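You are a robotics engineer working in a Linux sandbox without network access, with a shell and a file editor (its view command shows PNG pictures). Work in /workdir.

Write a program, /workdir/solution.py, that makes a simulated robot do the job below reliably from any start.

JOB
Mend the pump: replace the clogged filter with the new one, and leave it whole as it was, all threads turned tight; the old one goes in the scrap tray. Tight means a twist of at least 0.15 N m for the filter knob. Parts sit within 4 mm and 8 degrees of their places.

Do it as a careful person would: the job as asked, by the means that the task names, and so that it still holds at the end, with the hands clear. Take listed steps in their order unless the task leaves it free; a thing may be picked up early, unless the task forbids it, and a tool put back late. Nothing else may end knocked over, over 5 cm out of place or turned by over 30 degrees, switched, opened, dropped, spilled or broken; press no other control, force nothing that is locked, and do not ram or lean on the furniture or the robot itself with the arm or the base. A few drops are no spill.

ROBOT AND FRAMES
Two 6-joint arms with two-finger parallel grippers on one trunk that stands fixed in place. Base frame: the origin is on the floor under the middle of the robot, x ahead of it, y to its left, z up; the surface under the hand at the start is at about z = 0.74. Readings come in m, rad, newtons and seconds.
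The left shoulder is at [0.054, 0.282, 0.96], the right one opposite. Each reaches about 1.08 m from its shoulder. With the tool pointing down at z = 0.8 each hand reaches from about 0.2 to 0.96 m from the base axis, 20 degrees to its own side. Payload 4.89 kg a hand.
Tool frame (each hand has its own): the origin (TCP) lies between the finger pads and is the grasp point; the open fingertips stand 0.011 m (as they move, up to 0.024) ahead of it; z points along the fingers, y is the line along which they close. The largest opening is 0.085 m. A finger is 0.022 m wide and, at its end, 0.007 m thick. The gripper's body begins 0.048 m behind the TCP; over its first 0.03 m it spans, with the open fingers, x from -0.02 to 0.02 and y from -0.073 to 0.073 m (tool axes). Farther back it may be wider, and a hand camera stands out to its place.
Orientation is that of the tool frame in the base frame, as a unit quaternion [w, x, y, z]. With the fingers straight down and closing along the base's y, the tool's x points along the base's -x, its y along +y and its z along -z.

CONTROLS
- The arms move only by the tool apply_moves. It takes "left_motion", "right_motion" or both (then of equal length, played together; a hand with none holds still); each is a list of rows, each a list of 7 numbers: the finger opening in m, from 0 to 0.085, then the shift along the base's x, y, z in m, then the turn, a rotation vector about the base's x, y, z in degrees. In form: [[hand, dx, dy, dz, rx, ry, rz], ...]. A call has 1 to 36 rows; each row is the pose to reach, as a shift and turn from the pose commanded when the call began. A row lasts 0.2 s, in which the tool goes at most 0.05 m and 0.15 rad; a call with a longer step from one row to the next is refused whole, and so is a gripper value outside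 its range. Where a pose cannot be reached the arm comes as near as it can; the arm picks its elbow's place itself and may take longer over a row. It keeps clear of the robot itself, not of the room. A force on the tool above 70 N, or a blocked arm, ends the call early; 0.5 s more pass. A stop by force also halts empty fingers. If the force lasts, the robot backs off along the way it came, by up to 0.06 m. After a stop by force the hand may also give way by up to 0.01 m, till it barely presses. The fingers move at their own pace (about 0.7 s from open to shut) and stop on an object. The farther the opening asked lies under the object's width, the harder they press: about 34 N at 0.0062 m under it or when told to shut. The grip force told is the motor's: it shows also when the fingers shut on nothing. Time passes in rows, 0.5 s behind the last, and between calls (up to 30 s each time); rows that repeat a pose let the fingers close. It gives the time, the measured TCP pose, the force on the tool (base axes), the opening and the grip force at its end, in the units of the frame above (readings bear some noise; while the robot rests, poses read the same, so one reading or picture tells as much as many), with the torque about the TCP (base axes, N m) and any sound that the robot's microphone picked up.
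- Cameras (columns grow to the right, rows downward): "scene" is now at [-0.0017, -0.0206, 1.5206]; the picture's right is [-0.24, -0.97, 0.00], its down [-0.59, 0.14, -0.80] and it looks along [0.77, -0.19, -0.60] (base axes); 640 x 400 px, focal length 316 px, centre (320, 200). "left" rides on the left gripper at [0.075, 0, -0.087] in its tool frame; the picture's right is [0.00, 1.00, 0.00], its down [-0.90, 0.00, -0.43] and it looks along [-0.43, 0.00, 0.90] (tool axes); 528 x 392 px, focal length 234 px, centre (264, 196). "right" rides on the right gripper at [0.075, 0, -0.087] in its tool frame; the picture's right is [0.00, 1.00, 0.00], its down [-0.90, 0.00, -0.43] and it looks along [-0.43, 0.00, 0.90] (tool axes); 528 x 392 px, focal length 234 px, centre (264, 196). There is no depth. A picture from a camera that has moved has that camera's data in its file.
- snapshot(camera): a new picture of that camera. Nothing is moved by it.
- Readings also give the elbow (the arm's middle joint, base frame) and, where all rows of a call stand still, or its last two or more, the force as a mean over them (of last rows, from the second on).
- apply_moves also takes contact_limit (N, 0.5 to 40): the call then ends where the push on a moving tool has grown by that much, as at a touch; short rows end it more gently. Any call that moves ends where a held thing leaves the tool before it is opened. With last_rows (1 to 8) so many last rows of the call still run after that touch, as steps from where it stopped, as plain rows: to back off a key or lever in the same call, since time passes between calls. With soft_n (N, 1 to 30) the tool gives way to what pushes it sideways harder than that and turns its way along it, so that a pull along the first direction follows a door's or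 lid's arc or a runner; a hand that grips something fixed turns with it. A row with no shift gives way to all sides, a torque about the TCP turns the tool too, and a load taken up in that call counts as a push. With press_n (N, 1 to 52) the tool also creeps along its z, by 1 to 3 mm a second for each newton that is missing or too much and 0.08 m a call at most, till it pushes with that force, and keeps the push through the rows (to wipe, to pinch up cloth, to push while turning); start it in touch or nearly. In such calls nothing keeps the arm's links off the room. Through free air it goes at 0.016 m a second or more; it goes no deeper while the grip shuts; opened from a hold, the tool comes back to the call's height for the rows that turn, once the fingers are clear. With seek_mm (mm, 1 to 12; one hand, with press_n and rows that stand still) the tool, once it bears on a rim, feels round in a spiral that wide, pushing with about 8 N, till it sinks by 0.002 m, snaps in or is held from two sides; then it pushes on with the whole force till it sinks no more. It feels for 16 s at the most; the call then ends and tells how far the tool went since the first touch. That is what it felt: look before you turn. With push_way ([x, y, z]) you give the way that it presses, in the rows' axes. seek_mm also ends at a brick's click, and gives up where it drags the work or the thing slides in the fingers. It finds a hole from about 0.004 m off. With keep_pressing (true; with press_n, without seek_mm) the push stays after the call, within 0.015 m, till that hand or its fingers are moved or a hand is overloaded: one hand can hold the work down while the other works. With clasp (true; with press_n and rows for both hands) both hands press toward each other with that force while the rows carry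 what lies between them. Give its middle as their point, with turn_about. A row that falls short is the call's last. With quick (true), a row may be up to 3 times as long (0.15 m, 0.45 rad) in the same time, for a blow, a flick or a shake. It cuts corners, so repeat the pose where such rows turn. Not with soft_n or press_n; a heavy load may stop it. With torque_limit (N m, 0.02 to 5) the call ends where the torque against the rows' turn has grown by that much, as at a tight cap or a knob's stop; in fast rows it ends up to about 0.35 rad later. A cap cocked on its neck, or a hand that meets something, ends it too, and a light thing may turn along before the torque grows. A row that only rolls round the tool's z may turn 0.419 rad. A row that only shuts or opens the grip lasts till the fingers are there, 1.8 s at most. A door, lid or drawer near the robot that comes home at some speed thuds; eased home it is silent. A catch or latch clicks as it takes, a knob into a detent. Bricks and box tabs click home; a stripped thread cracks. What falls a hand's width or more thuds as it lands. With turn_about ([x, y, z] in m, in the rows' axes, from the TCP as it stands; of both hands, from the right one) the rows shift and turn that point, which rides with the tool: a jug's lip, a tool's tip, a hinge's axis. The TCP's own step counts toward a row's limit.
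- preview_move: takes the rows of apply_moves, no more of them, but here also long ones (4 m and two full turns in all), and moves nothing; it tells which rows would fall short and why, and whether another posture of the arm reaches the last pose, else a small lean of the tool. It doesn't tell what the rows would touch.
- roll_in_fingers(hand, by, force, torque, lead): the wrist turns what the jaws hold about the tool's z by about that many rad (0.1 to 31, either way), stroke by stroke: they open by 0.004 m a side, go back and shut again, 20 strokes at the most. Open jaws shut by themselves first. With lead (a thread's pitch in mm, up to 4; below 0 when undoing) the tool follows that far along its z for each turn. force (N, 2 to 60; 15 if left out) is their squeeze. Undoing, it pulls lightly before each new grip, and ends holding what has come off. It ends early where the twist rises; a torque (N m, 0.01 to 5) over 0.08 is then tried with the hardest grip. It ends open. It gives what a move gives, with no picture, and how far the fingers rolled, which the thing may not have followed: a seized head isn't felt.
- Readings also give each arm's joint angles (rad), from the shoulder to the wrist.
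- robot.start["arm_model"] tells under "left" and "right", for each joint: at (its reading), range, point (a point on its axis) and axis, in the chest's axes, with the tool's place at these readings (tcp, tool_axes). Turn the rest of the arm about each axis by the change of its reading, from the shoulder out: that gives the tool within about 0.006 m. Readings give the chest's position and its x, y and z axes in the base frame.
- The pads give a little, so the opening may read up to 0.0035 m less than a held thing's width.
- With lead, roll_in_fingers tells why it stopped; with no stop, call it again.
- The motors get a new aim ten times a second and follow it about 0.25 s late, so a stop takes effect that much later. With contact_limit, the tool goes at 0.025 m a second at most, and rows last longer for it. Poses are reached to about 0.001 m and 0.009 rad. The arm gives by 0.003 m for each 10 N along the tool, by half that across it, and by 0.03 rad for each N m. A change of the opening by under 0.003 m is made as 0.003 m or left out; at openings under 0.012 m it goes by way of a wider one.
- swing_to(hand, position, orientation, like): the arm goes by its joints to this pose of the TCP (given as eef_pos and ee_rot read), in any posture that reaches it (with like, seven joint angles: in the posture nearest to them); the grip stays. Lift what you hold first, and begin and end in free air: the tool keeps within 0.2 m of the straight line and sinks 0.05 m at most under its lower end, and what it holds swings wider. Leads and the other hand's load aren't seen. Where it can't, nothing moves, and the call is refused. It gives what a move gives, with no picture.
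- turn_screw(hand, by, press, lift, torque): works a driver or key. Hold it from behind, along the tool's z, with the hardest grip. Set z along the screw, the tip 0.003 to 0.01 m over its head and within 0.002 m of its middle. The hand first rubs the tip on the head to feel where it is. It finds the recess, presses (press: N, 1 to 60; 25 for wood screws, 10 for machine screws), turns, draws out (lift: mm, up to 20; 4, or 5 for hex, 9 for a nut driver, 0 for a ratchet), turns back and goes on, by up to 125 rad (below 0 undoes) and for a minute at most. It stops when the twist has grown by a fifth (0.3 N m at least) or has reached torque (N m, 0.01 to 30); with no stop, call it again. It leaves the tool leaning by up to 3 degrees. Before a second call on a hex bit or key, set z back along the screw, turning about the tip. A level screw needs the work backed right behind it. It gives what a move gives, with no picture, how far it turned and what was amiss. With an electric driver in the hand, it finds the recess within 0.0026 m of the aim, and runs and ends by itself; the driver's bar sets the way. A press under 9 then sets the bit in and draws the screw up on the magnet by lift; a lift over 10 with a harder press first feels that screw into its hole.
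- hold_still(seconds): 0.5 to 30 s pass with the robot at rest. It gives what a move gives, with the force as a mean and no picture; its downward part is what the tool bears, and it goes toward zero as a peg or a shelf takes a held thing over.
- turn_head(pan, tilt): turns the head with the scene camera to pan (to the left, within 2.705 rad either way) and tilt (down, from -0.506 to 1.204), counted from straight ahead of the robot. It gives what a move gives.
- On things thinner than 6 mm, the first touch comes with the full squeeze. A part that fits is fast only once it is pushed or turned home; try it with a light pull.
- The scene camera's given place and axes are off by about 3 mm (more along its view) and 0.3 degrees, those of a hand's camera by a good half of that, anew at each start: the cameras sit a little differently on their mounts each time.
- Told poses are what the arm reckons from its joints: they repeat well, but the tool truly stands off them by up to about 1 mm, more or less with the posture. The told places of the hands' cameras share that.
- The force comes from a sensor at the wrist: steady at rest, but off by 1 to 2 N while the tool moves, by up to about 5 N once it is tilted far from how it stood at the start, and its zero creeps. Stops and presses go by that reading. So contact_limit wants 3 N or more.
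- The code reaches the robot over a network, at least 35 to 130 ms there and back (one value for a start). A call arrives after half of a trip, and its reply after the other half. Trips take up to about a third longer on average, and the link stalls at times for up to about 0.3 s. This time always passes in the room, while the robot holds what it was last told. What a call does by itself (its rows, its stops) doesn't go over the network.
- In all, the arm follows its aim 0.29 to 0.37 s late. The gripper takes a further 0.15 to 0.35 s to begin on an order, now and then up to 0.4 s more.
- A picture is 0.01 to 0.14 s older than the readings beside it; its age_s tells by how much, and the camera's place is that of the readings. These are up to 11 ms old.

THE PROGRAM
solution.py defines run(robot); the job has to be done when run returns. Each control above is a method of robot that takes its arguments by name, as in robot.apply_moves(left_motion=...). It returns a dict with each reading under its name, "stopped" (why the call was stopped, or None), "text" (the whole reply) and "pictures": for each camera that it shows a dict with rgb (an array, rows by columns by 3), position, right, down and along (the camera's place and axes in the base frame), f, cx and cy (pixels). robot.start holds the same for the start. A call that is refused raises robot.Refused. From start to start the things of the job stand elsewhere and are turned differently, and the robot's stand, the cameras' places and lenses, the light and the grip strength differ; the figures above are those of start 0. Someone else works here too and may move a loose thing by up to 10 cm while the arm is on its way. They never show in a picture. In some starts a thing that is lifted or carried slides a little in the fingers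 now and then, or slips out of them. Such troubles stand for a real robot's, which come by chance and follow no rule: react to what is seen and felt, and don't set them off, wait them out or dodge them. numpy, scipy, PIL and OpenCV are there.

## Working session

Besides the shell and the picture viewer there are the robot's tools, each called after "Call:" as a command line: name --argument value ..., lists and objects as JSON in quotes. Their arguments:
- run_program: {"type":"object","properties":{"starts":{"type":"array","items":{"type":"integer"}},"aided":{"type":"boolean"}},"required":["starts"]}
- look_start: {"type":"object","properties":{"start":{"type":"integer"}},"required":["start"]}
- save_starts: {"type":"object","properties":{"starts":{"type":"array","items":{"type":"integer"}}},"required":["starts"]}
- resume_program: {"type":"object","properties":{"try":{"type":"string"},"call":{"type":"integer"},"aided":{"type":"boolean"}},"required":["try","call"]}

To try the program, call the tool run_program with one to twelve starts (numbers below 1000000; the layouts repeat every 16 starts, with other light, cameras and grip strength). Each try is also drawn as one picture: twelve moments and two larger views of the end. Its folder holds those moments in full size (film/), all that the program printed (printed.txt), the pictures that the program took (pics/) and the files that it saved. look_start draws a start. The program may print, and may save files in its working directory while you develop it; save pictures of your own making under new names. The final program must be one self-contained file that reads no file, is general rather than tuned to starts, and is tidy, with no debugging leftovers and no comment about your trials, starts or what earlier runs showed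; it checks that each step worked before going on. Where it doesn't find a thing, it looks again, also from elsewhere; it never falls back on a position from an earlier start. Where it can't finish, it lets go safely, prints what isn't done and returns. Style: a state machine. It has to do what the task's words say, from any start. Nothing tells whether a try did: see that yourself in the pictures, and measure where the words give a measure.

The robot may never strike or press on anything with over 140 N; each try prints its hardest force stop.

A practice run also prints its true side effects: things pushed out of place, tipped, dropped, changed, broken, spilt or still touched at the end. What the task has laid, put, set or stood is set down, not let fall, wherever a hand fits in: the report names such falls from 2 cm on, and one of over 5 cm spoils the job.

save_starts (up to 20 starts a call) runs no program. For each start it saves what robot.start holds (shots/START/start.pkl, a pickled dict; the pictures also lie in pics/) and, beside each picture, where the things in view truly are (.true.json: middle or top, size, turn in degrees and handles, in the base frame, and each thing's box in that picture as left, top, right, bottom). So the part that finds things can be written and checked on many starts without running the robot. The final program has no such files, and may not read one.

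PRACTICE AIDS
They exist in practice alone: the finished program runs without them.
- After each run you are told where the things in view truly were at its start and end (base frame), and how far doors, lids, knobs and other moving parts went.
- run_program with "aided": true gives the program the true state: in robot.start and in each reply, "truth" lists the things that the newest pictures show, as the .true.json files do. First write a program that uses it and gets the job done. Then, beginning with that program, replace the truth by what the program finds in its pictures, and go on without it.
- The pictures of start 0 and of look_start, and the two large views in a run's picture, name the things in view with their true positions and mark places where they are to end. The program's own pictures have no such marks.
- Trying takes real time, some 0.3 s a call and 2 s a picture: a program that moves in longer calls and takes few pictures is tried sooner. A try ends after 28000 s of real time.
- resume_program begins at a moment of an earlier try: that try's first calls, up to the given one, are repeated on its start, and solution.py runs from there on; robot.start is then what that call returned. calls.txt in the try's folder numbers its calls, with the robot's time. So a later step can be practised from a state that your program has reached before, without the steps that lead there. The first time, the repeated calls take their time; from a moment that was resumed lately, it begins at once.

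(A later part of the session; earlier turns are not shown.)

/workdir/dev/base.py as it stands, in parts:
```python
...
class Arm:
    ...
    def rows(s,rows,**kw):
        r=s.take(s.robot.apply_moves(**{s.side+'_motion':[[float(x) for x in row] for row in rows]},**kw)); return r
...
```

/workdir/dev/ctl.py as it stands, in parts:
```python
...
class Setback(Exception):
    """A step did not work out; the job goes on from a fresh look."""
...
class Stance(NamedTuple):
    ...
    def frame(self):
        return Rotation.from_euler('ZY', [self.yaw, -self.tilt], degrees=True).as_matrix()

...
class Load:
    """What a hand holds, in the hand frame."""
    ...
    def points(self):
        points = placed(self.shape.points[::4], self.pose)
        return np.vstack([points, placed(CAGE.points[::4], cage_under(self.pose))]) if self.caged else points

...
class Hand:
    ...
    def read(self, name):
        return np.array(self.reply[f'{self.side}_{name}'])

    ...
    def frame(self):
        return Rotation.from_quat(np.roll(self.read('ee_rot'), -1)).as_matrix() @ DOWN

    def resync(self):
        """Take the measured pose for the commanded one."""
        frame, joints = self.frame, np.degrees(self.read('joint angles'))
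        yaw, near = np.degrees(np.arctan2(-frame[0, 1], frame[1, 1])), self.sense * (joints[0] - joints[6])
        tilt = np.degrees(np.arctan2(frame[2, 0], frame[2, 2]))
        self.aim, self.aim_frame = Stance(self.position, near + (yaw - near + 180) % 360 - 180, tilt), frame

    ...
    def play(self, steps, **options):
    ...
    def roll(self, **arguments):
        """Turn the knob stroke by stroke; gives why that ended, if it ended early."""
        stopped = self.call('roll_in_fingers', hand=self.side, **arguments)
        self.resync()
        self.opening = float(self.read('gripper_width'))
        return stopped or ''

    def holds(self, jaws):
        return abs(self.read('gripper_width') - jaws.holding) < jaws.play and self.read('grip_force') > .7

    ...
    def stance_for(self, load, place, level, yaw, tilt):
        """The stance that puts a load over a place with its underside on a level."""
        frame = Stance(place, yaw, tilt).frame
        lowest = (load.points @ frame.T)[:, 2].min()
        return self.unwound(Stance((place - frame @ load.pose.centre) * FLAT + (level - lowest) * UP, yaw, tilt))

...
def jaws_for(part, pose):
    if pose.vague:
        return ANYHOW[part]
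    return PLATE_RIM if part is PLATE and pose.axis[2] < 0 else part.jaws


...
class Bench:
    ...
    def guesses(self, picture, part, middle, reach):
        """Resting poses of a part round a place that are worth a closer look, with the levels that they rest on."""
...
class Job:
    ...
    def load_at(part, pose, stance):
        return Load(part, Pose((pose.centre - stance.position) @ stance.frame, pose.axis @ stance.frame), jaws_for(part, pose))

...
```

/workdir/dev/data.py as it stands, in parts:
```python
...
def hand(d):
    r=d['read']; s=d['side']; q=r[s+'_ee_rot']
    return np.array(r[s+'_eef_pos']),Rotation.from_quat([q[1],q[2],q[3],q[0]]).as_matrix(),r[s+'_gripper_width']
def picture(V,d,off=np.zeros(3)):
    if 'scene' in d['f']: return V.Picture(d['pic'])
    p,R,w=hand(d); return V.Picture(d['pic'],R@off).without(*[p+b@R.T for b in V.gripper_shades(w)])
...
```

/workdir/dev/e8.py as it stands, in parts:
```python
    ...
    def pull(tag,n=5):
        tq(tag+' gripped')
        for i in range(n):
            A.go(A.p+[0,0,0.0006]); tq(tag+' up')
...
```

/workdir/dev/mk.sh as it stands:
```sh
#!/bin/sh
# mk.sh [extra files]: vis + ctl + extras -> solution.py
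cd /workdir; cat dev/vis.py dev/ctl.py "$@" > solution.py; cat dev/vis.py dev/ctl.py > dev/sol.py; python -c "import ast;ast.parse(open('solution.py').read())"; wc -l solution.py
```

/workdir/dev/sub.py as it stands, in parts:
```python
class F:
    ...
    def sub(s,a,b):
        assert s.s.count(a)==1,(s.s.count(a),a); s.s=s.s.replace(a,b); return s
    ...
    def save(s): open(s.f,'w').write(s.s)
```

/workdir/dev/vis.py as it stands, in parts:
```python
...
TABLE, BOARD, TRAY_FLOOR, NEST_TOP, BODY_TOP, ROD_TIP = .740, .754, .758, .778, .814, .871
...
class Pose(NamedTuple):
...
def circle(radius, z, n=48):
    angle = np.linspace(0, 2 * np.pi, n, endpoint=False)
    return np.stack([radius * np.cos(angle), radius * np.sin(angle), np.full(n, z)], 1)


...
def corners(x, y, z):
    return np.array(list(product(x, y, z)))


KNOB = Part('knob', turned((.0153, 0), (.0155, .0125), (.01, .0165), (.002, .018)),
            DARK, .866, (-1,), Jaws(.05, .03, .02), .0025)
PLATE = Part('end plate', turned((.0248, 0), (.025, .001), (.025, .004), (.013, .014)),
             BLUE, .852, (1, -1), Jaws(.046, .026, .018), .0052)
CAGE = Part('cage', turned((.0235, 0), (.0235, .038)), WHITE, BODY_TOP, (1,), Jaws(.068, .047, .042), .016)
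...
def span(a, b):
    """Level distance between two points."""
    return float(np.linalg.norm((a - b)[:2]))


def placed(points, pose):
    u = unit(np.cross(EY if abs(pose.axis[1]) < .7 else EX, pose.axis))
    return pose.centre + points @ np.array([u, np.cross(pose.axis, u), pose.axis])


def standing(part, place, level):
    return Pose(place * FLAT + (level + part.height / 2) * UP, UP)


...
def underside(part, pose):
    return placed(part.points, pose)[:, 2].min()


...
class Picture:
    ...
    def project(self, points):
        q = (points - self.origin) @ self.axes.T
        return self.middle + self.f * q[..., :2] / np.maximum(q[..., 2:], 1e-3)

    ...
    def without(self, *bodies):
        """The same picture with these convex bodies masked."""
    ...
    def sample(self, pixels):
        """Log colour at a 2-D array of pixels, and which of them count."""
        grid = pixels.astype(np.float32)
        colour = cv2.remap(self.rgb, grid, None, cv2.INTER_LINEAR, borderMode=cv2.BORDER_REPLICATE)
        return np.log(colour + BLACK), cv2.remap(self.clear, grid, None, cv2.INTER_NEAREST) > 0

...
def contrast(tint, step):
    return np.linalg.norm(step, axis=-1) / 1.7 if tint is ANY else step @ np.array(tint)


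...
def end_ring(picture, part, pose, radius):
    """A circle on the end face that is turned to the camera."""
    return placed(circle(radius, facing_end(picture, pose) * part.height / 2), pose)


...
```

```bash
cd /workdir; cp dev/vis.py dev/vis_035.py; cp dev/ctl.py dev/ctl_035.py; cd dev; cat sub.py; python - <<'EOF'
from sub import F
v=F('vis')
v.sub('''import copy
from contextlib''','''"""Mend the pump: put the new filter in place of the clogged one, which goes into the scrap tray.

The pump carries a stack on a threaded rod: filter, cage, end plate and knob. A state machine (Job) looks at
that stack after every step and chooses the next step from what it sees: unscrew the knob, lift the parts off
and stand them on the table, scrap the clogged filter, fit the new filter and the other parts, run the knob
down and turn it tight. Parts are found by fitting their outlines to the pictures of the hand cameras; one that
has been moved or dropped is sought, stood up if need be, and fetched again.
"""

import copy
from contextlib''')
v.sub('''# Weights on the step in log red, green and blue from the surroundings to a thing.
DARK, BLUE, BROWN, WHITE, PALE, ANY = (-.4, -.35, -.25), (-.6, 0., .6), (.6, 0., -.6), (.25, .25, .6), (.7, 0., -.4), None
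''','''# Tints: weights on the step in log red, green and blue from the surroundings to a thing.
DARK, WHITE, PALE = (-.4, -.35, -.25), (.25, .25, .6), (.7, 0., -.4)
BLUE, BROWN, ANY = (-.6, 0., .6), (.6, 0., -.6), None
''')
v.sub('''            rows.append((np.hstack([place_error * pull[:, :2], -mount_error * pull @ rotation]), offset, weight, [score]))
''','''            jacobian = np.hstack([place_error * pull[:, :2], -mount_error * pull @ rotation])
            rows.append((jacobian, offset, weight, [score]))
''')
v.sub('''    colour, seen = picture.sample(picture.project(np.array([end_ring(picture, part, pose, r) for r in (.009, .013, .018)])))
''','''    rings = np.array([end_ring(picture, part, pose, radius) for radius in (.009, .013, .018)])
    colour, seen = picture.sample(picture.project(rings))
''')
v.sub('''        likeness *= np.mean([np.roll(np.minimum(20 * abs(slopes @ way), 2), np.rint(-way * part.radius / cell).astype(int), (0, 1))
                             for way in circle(1, 0, 32)[:, :2]], axis=0)
''','''        ways = circle(1, 0, 32)[:, :2]
        rims = zip((np.minimum(20 * abs(slopes @ way), 2) for way in ways), np.rint(-ways * part.radius / cell))
        likeness *= np.mean([np.roll(rim, inward.astype(int), (0, 1)) for rim, inward in rims], axis=0)
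''')
v.sub('''    count, _, boxes, _ = cv2.connectedComponentsWithStats(red.astype(np.uint8))
    trays = [box for box in boxes[1:] if .09 < min(box[2:4]) * cell and max(box[2:4]) * cell < .17 and box[4] * cell ** 2 > .005]
''','''    boxes = cv2.connectedComponentsWithStats(red.astype(np.uint8))[2][1:]
    trays = [box for box in boxes
             if .09 < min(box[2:4]) * cell and max(box[2:4]) * cell < .17 and box[4] * cell ** 2 > .005]
''')
v.sub('''    signs = [contrast(BLUE, blue - pale), contrast(DARK, dark - pale), contrast(DARK, board - pale), contrast(BLUE, board - nest)]
''','''    signs = [contrast(BLUE, blue - pale), contrast(DARK, dark - pale),
             contrast(DARK, board - pale), contrast(BLUE, board - nest)]
''')
v.save()
c=F('ctl')
c.sub('''        return min(self.arm - stretch, stretch - .25, own_side + .26, .2 * (2.8 - roll), .3 * (.85 - abs(normal @ frame[:, 2])))
''','''        lean = abs(normal @ frame[:, 2])
        return min(self.arm - stretch, stretch - .25, own_side + .26, .2 * (2.8 - roll), .3 * (.85 - lean))
''')
c.sub('''        return PLATE in self.loose and CAGE in self.loose and span(self.loose[PLATE].centre, self.loose[CAGE].centre) < .01
''','''        plate, cage = self.loose.get(PLATE), self.loose.get(CAGE)
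        return bool(plate and cage) and span(plate.centre, cage.centre) < .01
''')
c.sub('''        pump = [corners((-.042, .042), (-.042, .042), (BOARD, NEST_TOP)), corners((-.029, .029), (-.029, .029), (NEST_TOP, BODY_TOP)),
                corners((.028, .058), (-.01, .01), (.785, .808)), corners((-.004, .004), (-.004, .004), (BODY_TOP, ROD_TIP))]
''','''        nest = corners((-.042, .042), (-.042, .042), (BOARD, NEST_TOP))
        body = corners((-.029, .029), (-.029, .029), (NEST_TOP, BODY_TOP))
        outlet = corners((.028, .058), (-.01, .01), (.785, .808))
        rod = corners((-.004, .004), (-.004, .004), (BODY_TOP, ROD_TIP))
''')
c.sub('''        picture = picture.without(*(self.pump + body for body in pump), *(placed(part.points, pose) for part, pose in parts))
''','''        picture = picture.without(*(self.pump + points for points in (nest, body, outlet, rod)),
                                  *(placed(part.points, pose) for part, pose in parts))
''')
c.sub('''        for level, pose in self.guesses(picture, part, middle, reach) + ([(self.level(known.centre), known)] if known else []):
''','''        remembered = [(self.level(known.centre), known)] if known else []
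        for level, pose in self.guesses(picture, part, middle, reach) + remembered:
''')
c.sub('''        """The vague pose, if any, that a part has on the board by what has changed there since the start."""''',
'''        """The vague pose, if any, that a part has on the board by what has changed there during the job."""''')
c.sub('''        return [standing(part, points[best], self.level(points[best]))._replace(vague=True)] if likeness[best] > .12 else []
''','''        pose = standing(part, points[best], self.level(points[best]))
        return [pose._replace(vague=True)] if likeness[best] > .12 else []
''')
c.sub('''        if blocked or np.linalg.norm(hand.position - goal.position) > .02 or np.abs(hand.frame - goal.frame).max() > .06:
            hand.resync()
            raise Setback('the hand did not get where it was sent')
        if np.linalg.norm(hand.position - goal.position) > .003:
''','''        miss = np.linalg.norm(hand.position - goal.position)
        if blocked or miss > .02 or np.abs(hand.frame - goal.frame).max() > .06:
            hand.resync()
            raise Setback('the hand did not get where it was sent')
        if miss > .003:
''')
c.sub('''        tried = sum(p is part and h is hand and abs(yaw - stances[0].yaw) < 25 for p, h, yaw in self.misses)
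        return None if room < -.004 else 1000 * min(room, .012) + 100 * min(slack, .03) + 2 * (hand is self.main) - 2 * tried
''','''        if room < -.004:
            return None
        tried = sum(p is part and h is hand and abs(yaw - stances[0].yaw) < 25 for p, h, yaw in self.misses)
        return 1000 * min(room, .012) + 100 * min(slack, .03) + 2 * (hand is self.main) - 2 * tried
''')
c.sub('''                plans.append((merit + 5 * direct - .015 * abs(stance.yaw) - .3 * abs(tilt) - 600 * abs(shift), hand, stance))
''','''                awkward = .015 * abs(stance.yaw) + .3 * abs(tilt) + 600 * abs(shift)
                plans.append((merit + 5 * direct - awkward, hand, stance))
''')
c.sub('''                after = hand.stance_for(self.load_at(part, pose, stance), pose.centre, underside(part, pose), yaw, tilts[1])
''','''                load = self.load_at(part, pose, stance)
                after = hand.stance_for(load, pose.centre, underside(part, pose), yaw, tilts[1])
''')
c.sub('''        return Load(part, Pose((pose.centre - stance.position) @ stance.frame, pose.axis @ stance.frame), jaws_for(part, pose))
''','''        """The load that a part would be if it were gripped at a stance."""
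        held = Pose((pose.centre - stance.position) @ stance.frame, pose.axis @ stance.frame)
        return Load(part, held, jaws_for(part, pose))
''')
# measured twist
c.sub('''        self.tight = self.calibrated = False
''','''        self.calibrated = False
        self.twist = 0.     # N m that the knob was last felt to bear
''')
c.sub('''    def run(self):
        state, setbacks''','''    @property
    def tight(self):
        return self.twist >= self.TWIST

    def run(self):
        state, setbacks''')
c.sub('''        self.tight, start = False, hand.position''','''        self.twist, start = 0., hand.position''')
c.sub('''        zero, twist = hand.read('ft_torque')[2], 0.
        while twist < self.TWIST and hand.aim.yaw > -100 and hand.holds(KNOB.jaws):
            hand.play([hand.aim._replace(yaw=hand.aim.yaw - 3)] * 2)
            twist = hand.read('ft_torque')[2] - zero
        if twist < self.TWIST:
            raise Setback('the knob did not come tight')
        self.tight = True
''','''        zero, self.twist = hand.read('ft_torque')[2], 0.
        while not self.tight and hand.aim.yaw > -100 and hand.holds(KNOB.jaws):
            hand.play([hand.aim._replace(yaw=hand.aim.yaw - 3)] * 2)
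            self.twist = hand.read('ft_torque')[2] - zero
        if not self.tight:
            raise Setback('the knob did not come tight')
''')
c.sub('''        print('The pump is mended and the clogged filter is in the scrap tray.')''',
'''        print(f'The pump is mended, its knob tight at {job.twist:.2f} N m; the clogged filter is in the scrap tray.')''')
c.save()
EOF
cd ..; sh dev/mk.sh; awk 'length>120{print FILENAME": "FNR": "length": "$0}' solution.py; diff <(cat dev/vis_035.py dev/ctl_035.py) solution.py | grep -c '^[<>]'; python -c "import solution"
```

```text
class F:
    def __init__(s,f): s.f='/workdir/dev/'+f+'.py'; s.s=open(s.f).read()
    def sub(s,a,b):
        assert s.s.count(a)==1,(s.s.count(a),a); s.s=s.s.replace(a,b); return s
    def cut(s,a,b,new):
        i=s.s.index(a); j=s.s.index(b,i); s.s=s.s[:i]+new+s.s[j:]; return s
    def save(s): open(s.f,'w').write(s.s)
1457 solution.py
95
```

Call:
run_program --starts '[100,101,102,103,104,105,106,107,108,109,110,111]' --aided false

```text
start 100: the program ran to its end; ended at 759 s after 270 calls; force stops 0; side effects: none; picture: runs/037_start100/film.png
truly, at the start (base frame, m): new filter middle [0.837, 0.256, 0.771], turned -136.0 degrees; filter cage middle [0.781, 0.07, 0.833], turned -90.0 degrees; filter end plate middle [0.781, 0.07, 0.859], turned -90.0 degrees; filter knob middle [0.781, 0.07, 0.875], turned -90.0 degrees; clogged filter middle [0.781, 0.07, 0.831], turned -90.0 degrees; pump scrap top [0.801, -0.115, 0.758], turned -90.0 degrees; bath water pump middle [0.795, 0.07, 0.812], turned -90.0 degrees; slate service board middle [0.781, 0.07, 0.759], turned -90.0 degrees
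truly, at the end (base frame, m): new filter middle [0.781, 0.07, 0.831], turned -137.0 degrees; filter cage middle [0.781, 0.07, 0.833], turned -86.0 degrees; filter end plate middle [0.782, 0.07, 0.859], turned -92.0 degrees; filter knob middle [0.781, 0.07, 0.875], turned -80.0 degrees; clogged filter middle [0.805, -0.115, 0.775], turned -89.0 degrees; pump scrap top [0.801, -0.115, 0.758], turned -90.0 degrees
Setback: the knob slipped out of the fingers
The pump is mended, its knob tight at 0.32 N m; the clogged filter is in the scrap tray.

start 101: the program ran to its end; ended at 594 s after 191 calls; force stops 0; side effects: none; picture: runs/037_start101/film.png
truly, at the start (base frame, m): new filter middle [0.805, -0.094, 0.771], turned 103.0 degrees; filter cage middle [0.731, -0.03, 0.833], turned -90.0 degrees; filter end plate middle [0.731, -0.03, 0.859], turned -90.0 degrees; filter knob middle [0.731, -0.03, 0.875], turned -90.0 degrees; clogged filter middle [0.731, -0.03, 0.831], turned -90.0 degrees; pump scrap top [0.751, -0.215, 0.758], turned -90.0 degrees; scrap tray middle [0.751, -0.215, 0.765], turned -90.0 degrees; small yellow t-shirt middle [0.849, -0.451, 0.772], its own corners (two of the hem, then the upper outer ends) [[0.77, -0.456, 0.741], [0.842, -0.447, 0.741], [0.898, -0.549, 0.741], [0.794, -0.374, 0.741]], the middle of its top edge [0.933, -0.473, 0.745], 20% lying open; bath water pump middle [0.745, -0.03, 0.812], turned -90.0 degrees; slate service board middle [0.731, -0.03, 0.759], turned -90.0 degrees
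truly, at the end (base frame, m): new filter middle [0.73, -0.03, 0.831], turned -165.0 degrees; filter cage middle [0.731, -0.03, 0.833], turned -85.0 degrees; filter end plate middle [0.731, -0.03, 0.859], turned -91.0 degrees; filter knob middle [0.731, -0.03, 0.875], turned -97.0 degrees; clogged filter middle [0.753, -0.217, 0.775], turned -89.0 degrees; pump scrap top [0.751, -0.215, 0.758], turned -90.0 degrees
The pump is mended, its knob tight at 0.28 N m; the clogged filter is in the scrap tray.

start 102: the program ran to its end; ended at 639 s after 208 calls; force stops 0; side effects: none; picture: runs/037_start102/film.png
truly, at the start (base frame, m): new filter middle [0.853, 0.223, 0.771], turned 165.0 degrees; filter cage middle [0.831, 0.02, 0.833], turned -90.0 degrees; filter end plate middle [0.831, 0.02, 0.859], turned -90.0 degrees; filter knob middle [0.831, 0.02, 0.875], turned -90.0 degrees; clogged filter middle [0.831, 0.02, 0.831], turned -90.0 degrees; pump scrap top [0.851, -0.165, 0.758], turned -90.0 degrees; scrap tray middle [0.851, -0.165, 0.765], turned -90.0 degrees; bath water pump middle [0.845, 0.02, 0.812], turned -90.0 degrees; small yellow t-shirt middle [0.949, -0.401, 0.772], its own corners (two of the hem, then the upper outer ends) [[0.87, -0.406, 0.741], [0.942, -0.397, 0.741], [0.998, -0.499, 0.741], [0.894, -0.324, 0.741]], the middle of its top edge [1.033, -0.423, 0.745], 20% lying open
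truly, at the end (base frame, m): new filter middle [0.831, 0.02, 0.831], turned 162.0 degrees; filter cage middle [0.83, 0.02, 0.833], turned -91.0 degrees; filter end plate middle [0.83, 0.019, 0.859], turned -91.0 degrees; filter knob middle [0.831, 0.02, 0.875], turned -104.0 degrees; clogged filter middle [0.855, -0.168, 0.775], turned -89.0 degrees; pump scrap top [0.851, -0.165, 0.758], turned -90.0 degrees
The pump is mended, its knob tight at 0.34 N m; the clogged filter is in the scrap tray.

start 103: the program ran to its end; ended at 669 s after 219 calls; force stops 0; side effects: none; picture: runs/037_start103/film.png
truly, at the start (base frame, m): new filter middle [0.811, 0.199, 0.771], turned -117.0 degrees; filter cage middle [0.781, 0.02, 0.833], turned -90.0 degrees; filter end plate middle [0.781, 0.02, 0.859], turned -90.0 degrees; filter knob middle [0.781, 0.02, 0.875], turned -90.0 degrees; clogged filter middle [0.781, 0.02, 0.831], turned -90.0 degrees; pump scrap top [0.801, -0.165, 0.758], turned -90.0 degrees; scrap tray middle [0.801, -0.165, 0.765], turned -90.0 degrees; bath water pump middle [0.795, 0.02, 0.812], turned -90.0 degrees
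truly, at the end (base frame, m): new filter middle [0.782, 0.019, 0.831], turned -110.0 degrees; filter cage middle [0.782, 0.02, 0.833], turned -84.0 degrees; filter end plate middle [0.782, 0.02, 0.859], turned -86.0 degrees; filter knob middle [0.781, 0.02, 0.875], turned -95.0 degrees; clogged filter middle [0.801, -0.166, 0.775], turned -89.0 degrees; pump scrap top [0.801, -0.165, 0.758], turned -90.0 degrees
The pump is mended, its knob tight at 0.25 N m; the clogged filter is in the scrap tray.

start 104: the program ran to its end; ended at 663 s after 225 calls; force stops 0; side effects: none; picture: runs/037_start104/film.png
truly, at the start (base frame, m): new filter middle [0.894, 0.153, 0.771], turned -143.0 degrees; filter cage middle [0.831, 0.02, 0.833], turned -90.0 degrees; filter end plate middle [0.831, 0.02, 0.859], turned -90.0 degrees; filter knob middle [0.831, 0.02, 0.875], turned -90.0 degrees; clogged filter middle [0.831, 0.02, 0.831], turned -90.0 degrees; pump scrap top [0.851, -0.165, 0.758], turned -90.0 degrees; scrap tray middle [0.851, -0.165, 0.765], turned -90.0 degrees; small yellow t-shirt middle [0.949, -0.401, 0.772], its own corners (two of the hem, then the upper outer ends) [[0.87, -0.406, 0.741], [0.942, -0.397, 0.741], [0.998, -0.499, 0.741], [0.894, -0.324, 0.741]], the middle of its top edge [1.033, -0.423, 0.745], 20% lying open
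truly, at the end (base frame, m): new filter middle [0.831, 0.02, 0.831], turned -150.0 degrees; filter cage middle [0.831, 0.02, 0.833], turned -91.0 degrees; filter end plate middle [0.831, 0.02, 0.859], turned -91.0 degrees; filter knob middle [0.831, 0.02, 0.875], turned -97.0 degrees; clogged filter middle [0.856, -0.166, 0.775], turned -89.0 degrees; pump scrap top [0.851, -0.165, 0.758], turned -90.0 degrees
The pump is mended, its knob tight at 0.26 N m; the clogged filter is in the scrap tray.

start 105: the program ran to its end; ended at 610 s after 206 calls; force stops 0; side effects: none; picture: runs/037_start105/film.png
truly, at the start (base frame, m): new filter middle [0.819, 0.04, 0.771], turned 85.0 degrees; filter cage middle [0.781, -0.03, 0.833], turned -90.0 degrees; filter end plate middle [0.781, -0.03, 0.859], turned -90.0 degrees; filter knob middle [0.781, -0.03, 0.875], turned -90.0 degrees; clogged filter middle [0.781, -0.03, 0.831], turned -90.0 degrees; pump scrap top [0.801, -0.215, 0.758], turned -90.0 degrees; scrap tray middle [0.801, -0.215, 0.765], turned -90.0 degrees; small yellow t-shirt middle [0.899, -0.451, 0.772], its own corners (two of the hem, then the upper outer ends) [[0.82, -0.455, 0.741], [0.892, -0.447, 0.741], [0.948, -0.549, 0.741], [0.844, -0.374, 0.741]], the middle of its top edge [0.983, -0.473, 0.745], 20% lying open
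truly, at the end (base frame, m): new filter middle [0.782, -0.03, 0.831], turned -24.0 degrees; filter cage middle [0.782, -0.03, 0.833], turned -76.0 degrees; filter end plate middle [0.782, -0.03, 0.859], turned -91.0 degrees; filter knob middle [0.781, -0.03, 0.875], turned -101.0 degrees; clogged filter middle [0.804, -0.215, 0.775], turned -89.0 degrees; pump scrap top [0.801, -0.215, 0.758], turned -90.0 degrees
Setback: something is in the way of the cage
The pump is mended, its knob tight at 0.34 N m; the clogged filter is in the scrap tray.

start 106: the program ran to its end; ended at 511 s after 150 calls; force stops 0; side effects: none; picture: runs/037_start106/film.png
truly, at the start (base frame, m): new filter middle [0.805, 0.042, 0.771], turned -112.0 degrees; filter cage middle [0.731, -0.03, 0.833], turned -90.0 degrees; filter end plate middle [0.731, -0.03, 0.859], turned -90.0 degrees; filter knob middle [0.731, -0.03, 0.875], turned -90.0 degrees; clogged filter middle [0.731, -0.03, 0.831], turned -90.0 degrees; pump scrap top [0.751, -0.215, 0.758], turned -90.0 degrees; bath water pump middle [0.745, -0.03, 0.812], turned -90.0 degrees; scrap tray middle [0.751, -0.215, 0.765], turned -90.0 degrees; slate service board middle [0.731, -0.03, 0.759], turned -90.0 degrees; pump leaflet middle [0.946, -0.02, 0.873], turned -89.0 degrees
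truly, at the end (base frame, m): new filter middle [0.731, -0.03, 0.831], turned -24.0 degrees; filter cage middle [0.732, -0.03, 0.833], turned -91.0 degrees; filter end plate middle [0.732, -0.03, 0.859], turned -91.0 degrees; filter knob middle [0.731, -0.03, 0.875], turned -100.0 degrees; clogged filter middle [0.754, -0.215, 0.775], turned -88.0 degrees; pump scrap top [0.751, -0.215, 0.758], turned -90.0 degrees
The pump is mended, its knob tight at 0.31 N m; the clogged filter is in the scrap tray.

start 107: the program ran to its end; ended at 579 s after 198 calls; force stops 0; side effects: none; picture: runs/037_start107/film.png
truly, at the start (base frame, m): new filter middle [0.852, 0.291, 0.771], turned -99.0 degrees; filter cage middle [0.781, 0.12, 0.833], turned -90.0 degrees; filter end plate middle [0.781, 0.12, 0.859], turned -90.0 degrees; filter knob middle [0.781, 0.12, 0.875], turned -90.0 degrees; clogged filter middle [0.781, 0.12, 0.831], turned -90.0 degrees; pump scrap top [0.801, -0.065, 0.758], turned -90.0 degrees; scrap tray middle [0.801, -0.065, 0.765], turned -90.0 degrees; bath water pump middle [0.795, 0.12, 0.812], turned -90.0 degrees
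truly, at the end (base frame, m): new filter middle [0.781, 0.121, 0.831], turned -102.0 degrees; filter cage middle [0.781, 0.12, 0.833], turned -91.0 degrees; filter end plate middle [0.781, 0.12, 0.859], turned -89.0 degrees; filter knob middle [0.781, 0.12, 0.875], turned -108.0 degrees; clogged filter middle [0.805, -0.065, 0.775], turned -89.0 degrees; pump scrap top [0.801, -0.065, 0.758], turned -90.0 degrees
The pump is mended, its knob tight at 0.47 N m; the clogged filter is in the scrap tray.

start 108: the program ran to its end; ended at 673 s after 211 calls; force stops 0; side effects: none; picture: runs/037_start108/film.png
truly, at the start (base frame, m): new filter middle [0.858, 0.143, 0.771], turned -100.0 degrees; filter cage middle [0.781, 0.02, 0.833], turned -90.0 degrees; filter end plate middle [0.781, 0.02, 0.859], turned -90.0 degrees; filter knob middle [0.781, 0.02, 0.875], turned -90.0 degrees; clogged filter middle [0.781, 0.02, 0.831], turned -90.0 degrees; pump scrap top [0.801, -0.165, 0.758], turned -90.0 degrees
truly, at the end (base frame, m): new filter middle [0.781, 0.019, 0.831], turned -115.0 degrees; filter cage middle [0.782, 0.019, 0.833], turned -92.0 degrees; filter end plate middle [0.782, 0.019, 0.859], turned -91.0 degrees; filter knob middle [0.781, 0.02, 0.875], turned -94.0 degrees; clogged filter middle [0.803, -0.167, 0.775], turned -89.0 degrees; pump scrap top [0.801, -0.165, 0.758], turned -90.0 degrees
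The pump is mended, its knob tight at 0.25 N m; the clogged filter is in the scrap tray.

start 109: the program ran to its end; ended at 607 s after 190 calls; force stops 0; side effects: none; picture: runs/037_start109/film.png
truly, at the start (base frame, m): new filter middle [0.838, 0.16, 0.771], turned -4.0 degrees; filter cage middle [0.781, -0.03, 0.833], turned -90.0 degrees; filter end plate middle [0.781, -0.03, 0.859], turned -90.0 degrees; filter knob middle [0.781, -0.03, 0.875], turned -90.0 degrees; clogged filter middle [0.781, -0.03, 0.831], turned -90.0 degrees; pump scrap top [0.801, -0.215, 0.758], turned -90.0 degrees
truly, at the end (base frame, m): new filter middle [0.781, -0.029, 0.831], turned -17.0 degrees; filter cage middle [0.782, -0.03, 0.833], turned -90.0 degrees; filter end plate middle [0.781, -0.031, 0.859], turned -90.0 degrees; filter knob middle [0.781, -0.03, 0.875], turned -98.0 degrees; clogged filter middle [0.809, -0.217, 0.775], turned -88.0 degrees; pump scrap top [0.801, -0.215, 0.758], turned -90.0 degrees
Setback: the new filter slipped out of the fingers
The pump is mended, its knob tight at 0.31 N m; the clogged filter is in the scrap tray.

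start 110: the program ran to its end; ended at 527 s after 161 calls; force stops 0; side effects: none; picture: runs/037_start110/film.png
truly, at the start (base frame, m): new filter middle [0.874, -0.121, 0.771], turned 125.0 degrees; filter cage middle [0.831, -0.03, 0.833], turned -90.0 degrees; filter end plate middle [0.831, -0.03, 0.859], turned -90.0 degrees; filter knob middle [0.831, -0.03, 0.875], turned -90.0 degrees; clogged filter middle [0.831, -0.03, 0.831], turned -90.0 degrees; pump scrap top [0.851, -0.215, 0.758], turned -90.0 degrees; scrap tray middle [0.851, -0.215, 0.765], turned -90.0 degrees; bath water pump middle [0.845, -0.03, 0.812], turned -90.0 degrees; slate service board middle [0.831, -0.03, 0.759], turned -90.0 degrees
truly, at the end (base frame, m): new filter middle [0.83, -0.03, 0.831], turned -130.0 degrees; filter cage middle [0.831, -0.029, 0.833], turned -91.0 degrees; filter end plate middle [0.832, -0.03, 0.859], turned -89.0 degrees; filter knob middle [0.831, -0.03, 0.875], turned -96.0 degrees; clogged filter middle [0.857, -0.217, 0.775], turned -89.0 degrees; pump scrap top [0.851, -0.215, 0.758], turned -90.0 degrees
The pump is mended, its knob tight at 0.25 N m; the clogged filter is in the scrap tray.

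start 111: the program ran to its end; ended at 666 s after 216 calls; force stops 0; side effects: none; picture: runs/037_start111/film.png
truly, at the start (base frame, m): new filter middle [0.743, 0.13, 0.771], turned 152.0 degrees; filter cage middle [0.731, 0.02, 0.833], turned -90.0 degrees; filter end plate middle [0.731, 0.02, 0.859], turned -90.0 degrees; filter knob middle [0.731, 0.02, 0.875], turned -90.0 degrees; clogged filter middle [0.731, 0.02, 0.831], turned -90.0 degrees; pump scrap top [0.751, -0.165, 0.758], turned -90.0 degrees; bath water pump middle [0.745, 0.02, 0.812], turned -90.0 degrees; slate service board middle [0.731, 0.02, 0.759], turned -90.0 degrees; scrap tray middle [0.751, -0.165, 0.765], turned -90.0 degrees; pump leaflet middle [0.94, 0.038, 0.873], turned -90.0 degrees
truly, at the end (base frame, m): new filter middle [0.731, 0.02, 0.831], turned 115.0 degrees; filter cage middle [0.732, 0.02, 0.833], turned -91.0 degrees; filter end plate middle [0.731, 0.021, 0.859], turned -91.0 degrees; filter knob middle [0.731, 0.02, 0.875], turned -120.0 degrees; clogged filter middle [0.754, -0.164, 0.775], turned -87.0 degrees; pump scrap top [0.751, -0.165, 0.758], turned -90.0 degrees
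The pump is mended, its knob tight at 0.38 N m; the clogged filter is in the scrap tray.
```

```bash
cd /workdir; cat dev/vis.py dev/ctl.py | cmp - solution.py && echo "clean build"; grep -n -i -E "truth|pickle|open\(|import |print\(|trial|debug" solution.py; for d in runs/037_start1*; do echo "$d: $(tr '\n' '|' < $d/printed.txt | cut -c1-260)"; done; ls runs/037_start105 runs/037_start105/film
```

```text
clean build
10:import copy
11:from contextlib import suppress
12:from dataclasses import dataclass, replace
13:from enum import Enum, auto
14:from functools import lru_cache
15:from itertools import product
16:from typing import NamedTuple
18:import cv2
19:import numpy as np
20:from scipy.spatial.transform import Rotation
764:    def in_the_open(self, place):
822:                        if self.in_the_open(pose.centre) and level in self.levels(pose.centre, .008):
836:            if self.in_the_open(pose.centre) and level in self.levels(pose.centre, .004):
923:                print(f'Setback: {setback}')
1453:        print(f'The pump is mended, its knob tight at {job.twist:.2f} N m; the clogged filter is in the scrap tray.')
1455:        print(f'Giving up: {reason}. Not done: {", ".join(job.undone()) or "the last check"}.')
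runs/037_start100: Setback: the knob slipped out of the fingers|The pump is mended, its knob tight at 0.32 N m; the clogged filter is in the scrap tray.|
runs/037_start101: The pump is mended, its knob tight at 0.28 N m; the clogged filter is in the scrap tray.|
runs/037_start102: The pump is mended, its knob tight at 0.34 N m; the clogged filter is in the scrap tray.|
runs/037_start103: The pump is mended, its knob tight at 0.25 N m; the clogged filter is in the scrap tray.|
runs/037_start104: The pump is mended, its knob tight at 0.26 N m; the clogged filter is in the scrap tray.|
runs/037_start105: Setback: something is in the way of the cage|The pump is mended, its knob tight at 0.34 N m; the clogged filter is in the scrap tray.|
runs/037_start106: The pump is mended, its knob tight at 0.31 N m; the clogged filter is in the scrap tray.|
runs/037_start107: The pump is mended, its knob tight at 0.47 N m; the clogged filter is in the scrap tray.|
runs/037_start108: The pump is mended, its knob tight at 0.25 N m; the clogged filter is in the scrap tray.|
runs/037_start109: Setback: the new filter slipped out of the fingers|The pump is mended, its knob tight at 0.31 N m; the clogged filter is in the scrap tray.|
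runs/037_start110: The pump is mended, its knob tight at 0.25 N m; the clogged filter is in the scrap tray.|
runs/037_start111: The pump is mended, its knob tight at 0.38 N m; the clogged filter is in the scrap tray.|
runs/037_start105:
calls.txt
film
film.png
pics
printed.txt
solution.py

runs/037_start105/film:
00_0s.png
01_21s.png
02_31s.png
03_171s.png
04_194s.png
05_230s.png
06_255s.png
07_298s.png
08_341s.png
09_410s.png
10_463s.png
11_610s.png
```

View /workdir/runs/037_start105/film.png

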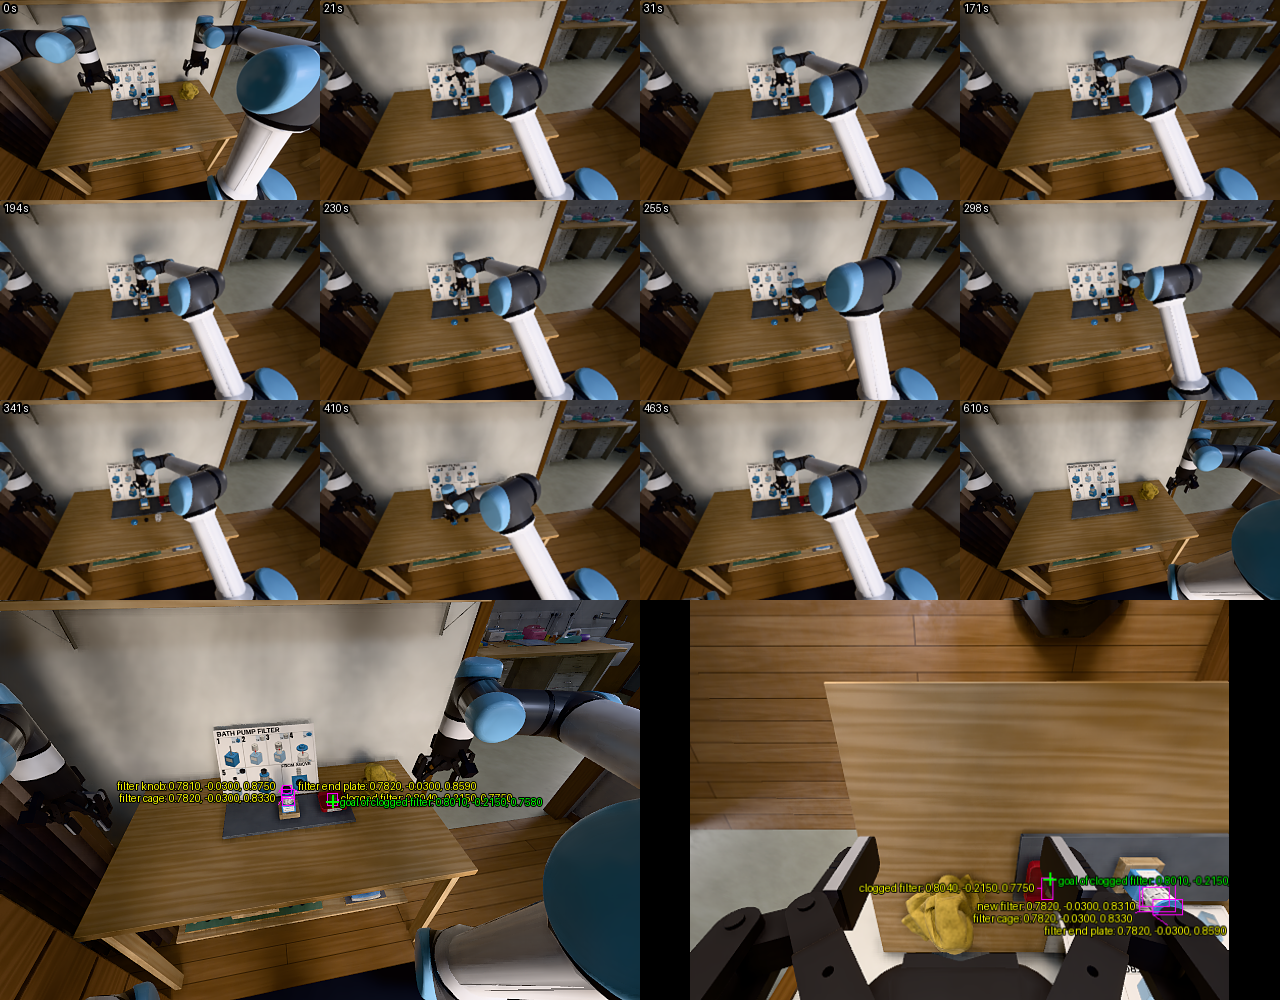

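View /workdir/runs/037_start100/film.png

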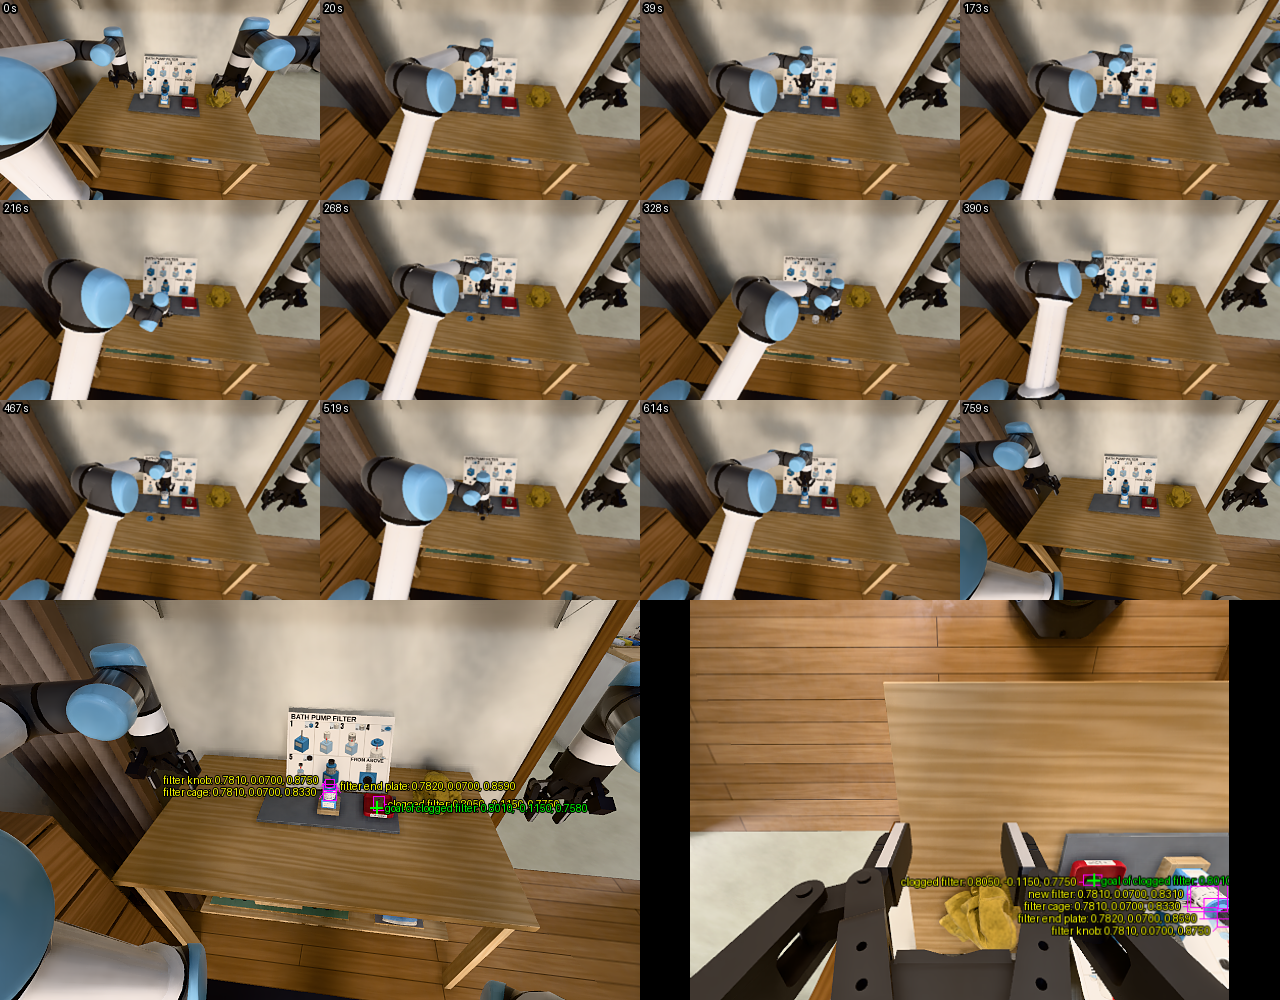

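```bash
cd /workdir; ls runs/037_start105/pics | grep png | tr '\n' ' '; echo; sed -n 56,92p runs/037_start105/calls.txt | tr '\n' ';'; echo; ls runs/037_start100/pics | grep -c png; ls runs/037_start109/pics | grep -c png; cat runs/037_start105/pics/$(ls runs/037_start105/pics | grep json | sed -n 30p) | head -c 700
```

```text
000_left.png 000_right.png 000_scene.png 003_scene.png 005_right.png 008_right.png 010_right.png 013_right.png 015_right.png 018_right.png 020_right.png 023_right.png 025_right.png 033_right.png 035_right.png 042_right.png 048_right.png 050_right.png 052_right.png 054_right.png 056_right.png 059_right.png 062_right.png 067_right.png 073_right.png 075_right.png 077_right.png 079_right.png 081_right.png 084_right.png 097_right.png 102_right.png 104_right.png 106_right.png 108_right.png 111_right.png 113_right.png 120_right.png 123_left.png 128_right.png 131_right.png 133_right.png 136_right.png 142_right.png 147_right.png 150_right.png 153_right.png 156_right.png 159_right.png 161_right.png 164_right.png 171_right.png 173_right.png 176_right.png 180_right.png 182_right.png 184_right.png 196_right.png 198_right.png 201_right.png 204_right.png 206_right.png 209_right.png 229_right.png 231_right.png 
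56 227.4 s snapshot;57 229.5 s apply_moves;58 232.2 s apply_moves;59 233.7 s apply_moves;60 236.2 s hold_still;61 236.3 s snapshot;62 237.5 s apply_moves;63 237.6 s snapshot;64 238.9 s apply_moves;65 238.9 s snapshot;66 240.2 s apply_moves;67 240.3 s snapshot;68 241.6 s apply_moves;69 241.7 s snapshot;70 242.7 s apply_moves;71 242.8 s snapshot;72 254.8 s apply_moves;73 255.9 s apply_moves;74 256.9 s apply_moves;75 258.3 s apply_moves;76 259.8 s apply_moves;77 261.8 s apply_moves;78 262.9 s apply_moves;79 264.1 s apply_moves;80 265.6 s apply_moves;81 268.3 s apply_moves;82 268.4 s snapshot;83 270.6 s apply_moves;84 273.3 s apply_moves;85 274.6 s apply_moves;86 277.1 s hold_still;87 277.2 s snapshot;88 278.5 s apply_moves;89 278.5 s snapshot;90 279.8 s apply_moves;91 279.9 s snapshot;92 281.1 s apply_moves;
84
64
{"position": [0.7049, -0.0299, 1.0057], "right": [-0.0017, 1.0, -0.0001], "down": [0.9026, 0.0015, 0.4306], "along": [0.4306, 0.0007, -0.9026], "f": 233.5, "cx": 264.0, "cy": 196.0, "age_s": 0.078}
```

```bash
cd /workdir; python - <<'EOF'
from PIL import Image, ImageDraw
def sheet(run, names, out, cols=3, box=None, k=1):
    ims=[]
    for n in names:
        im=Image.open(f'runs/{run}/pics/{n}.png').convert('RGB')
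        if box: im=im.crop(box)
        im=im.resize((int(im.width*k),int(im.height*k)),Image.LANCZOS)
        ImageDraw.Draw(im).text((4,4),n,fill=(255,255,0)); ims.append(im)
    w,h=ims[0].size; S=Image.new('RGB',(w*cols,h*((len(ims)+cols-1)//cols)))
    for i,im in enumerate(ims): S.paste(im,((i%cols)*w,(i//cols)*h))
    S.save(out)
sheet('037_start105',['081_right','084_right','097_right','156_right','161_right','164_right'],'m1.png',3)
im=Image.open('runs/037_start105/pics/005_right.png').convert('RGB').rotate(180); im.resize((im.width*2,im.height*2),Image.LANCZOS).save('m2.png')
EOF
```

```text
(no output)
```

View /workdir/m1.png

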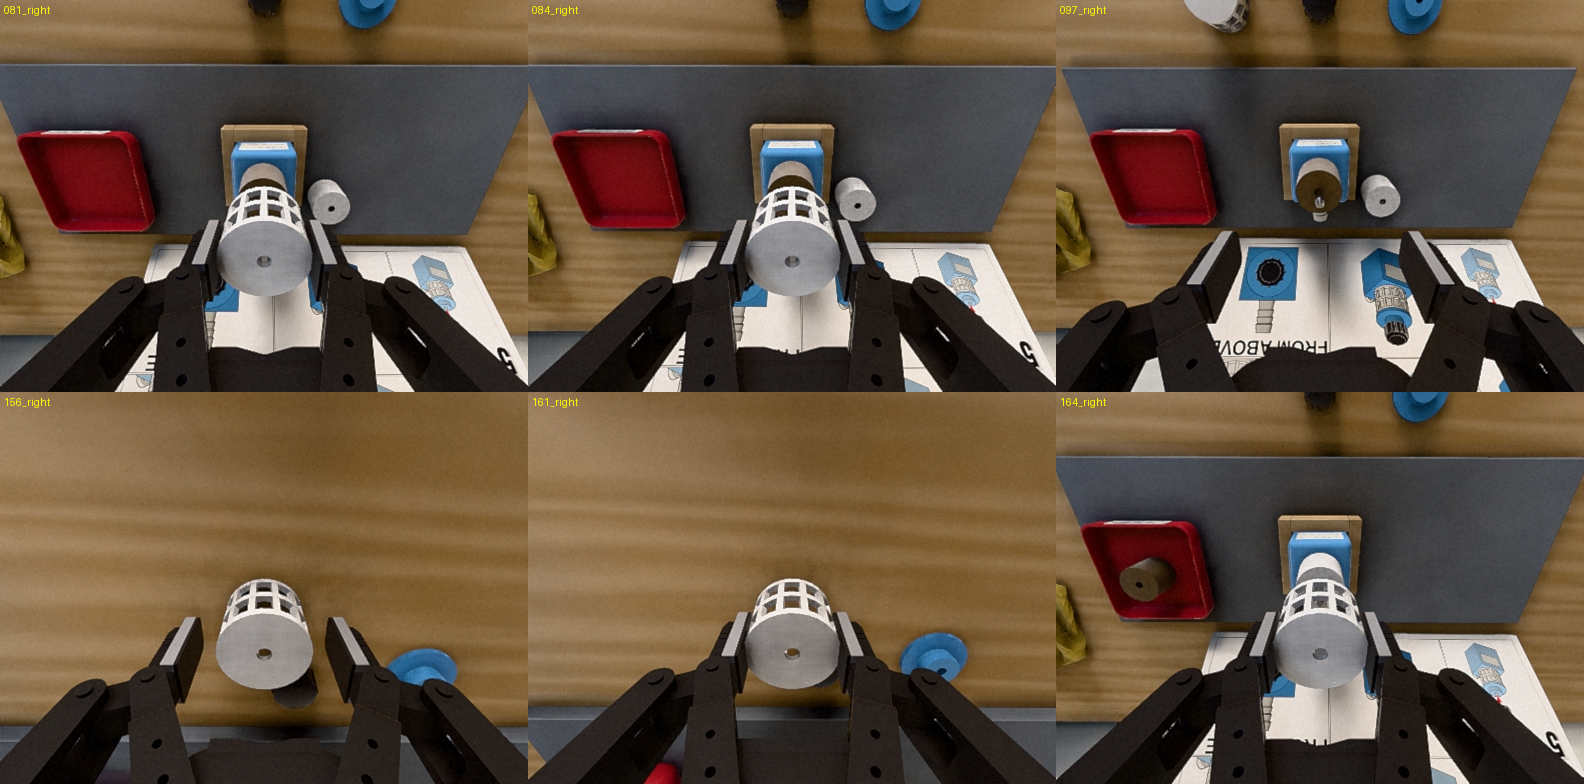

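View /workdir/m2.png

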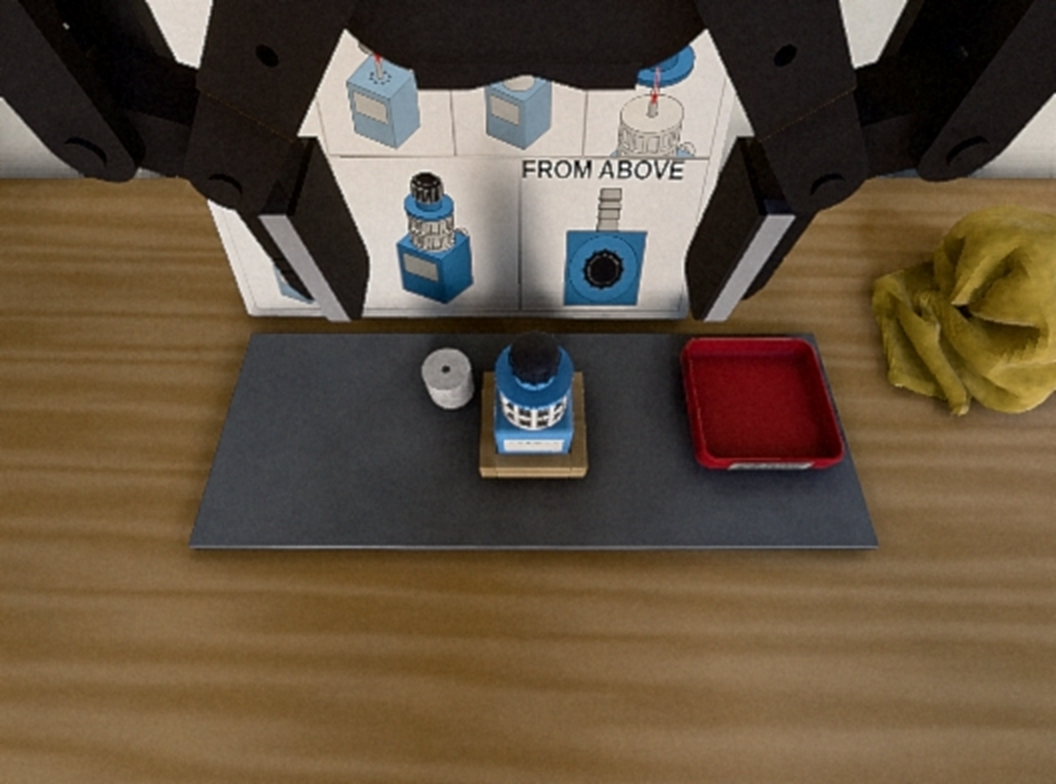

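```bash
cd /workdir; python - <<'EOF'
from PIL import Image, ImageDraw
import glob,os
def sheet(run, sl, out, cols=6, k=.5):
    fs=sorted(glob.glob(f'runs/{run}/pics/*.png'))[sl]; ims=[]
    for f in fs:
        im=Image.open(f).convert('RGB').resize((264,196),Image.LANCZOS)
        ImageDraw.Draw(im).text((4,4),os.path.basename(f)[:-4],fill=(255,255,0)); ims.append(im)
    w,h=ims[0].size; S=Image.new('RGB',(w*cols,h*((len(ims)+cols-1)//cols)))
    for i,im in enumerate(ims): S.paste(im,((i%cols)*w,(i//cols)*h))
    S.save(out)
sheet('037_start100',slice(10,None),'m1.png',9)
sheet('037_start109',slice(28,52),'m2.png',6)
EOF
```

```text
(no output)
```

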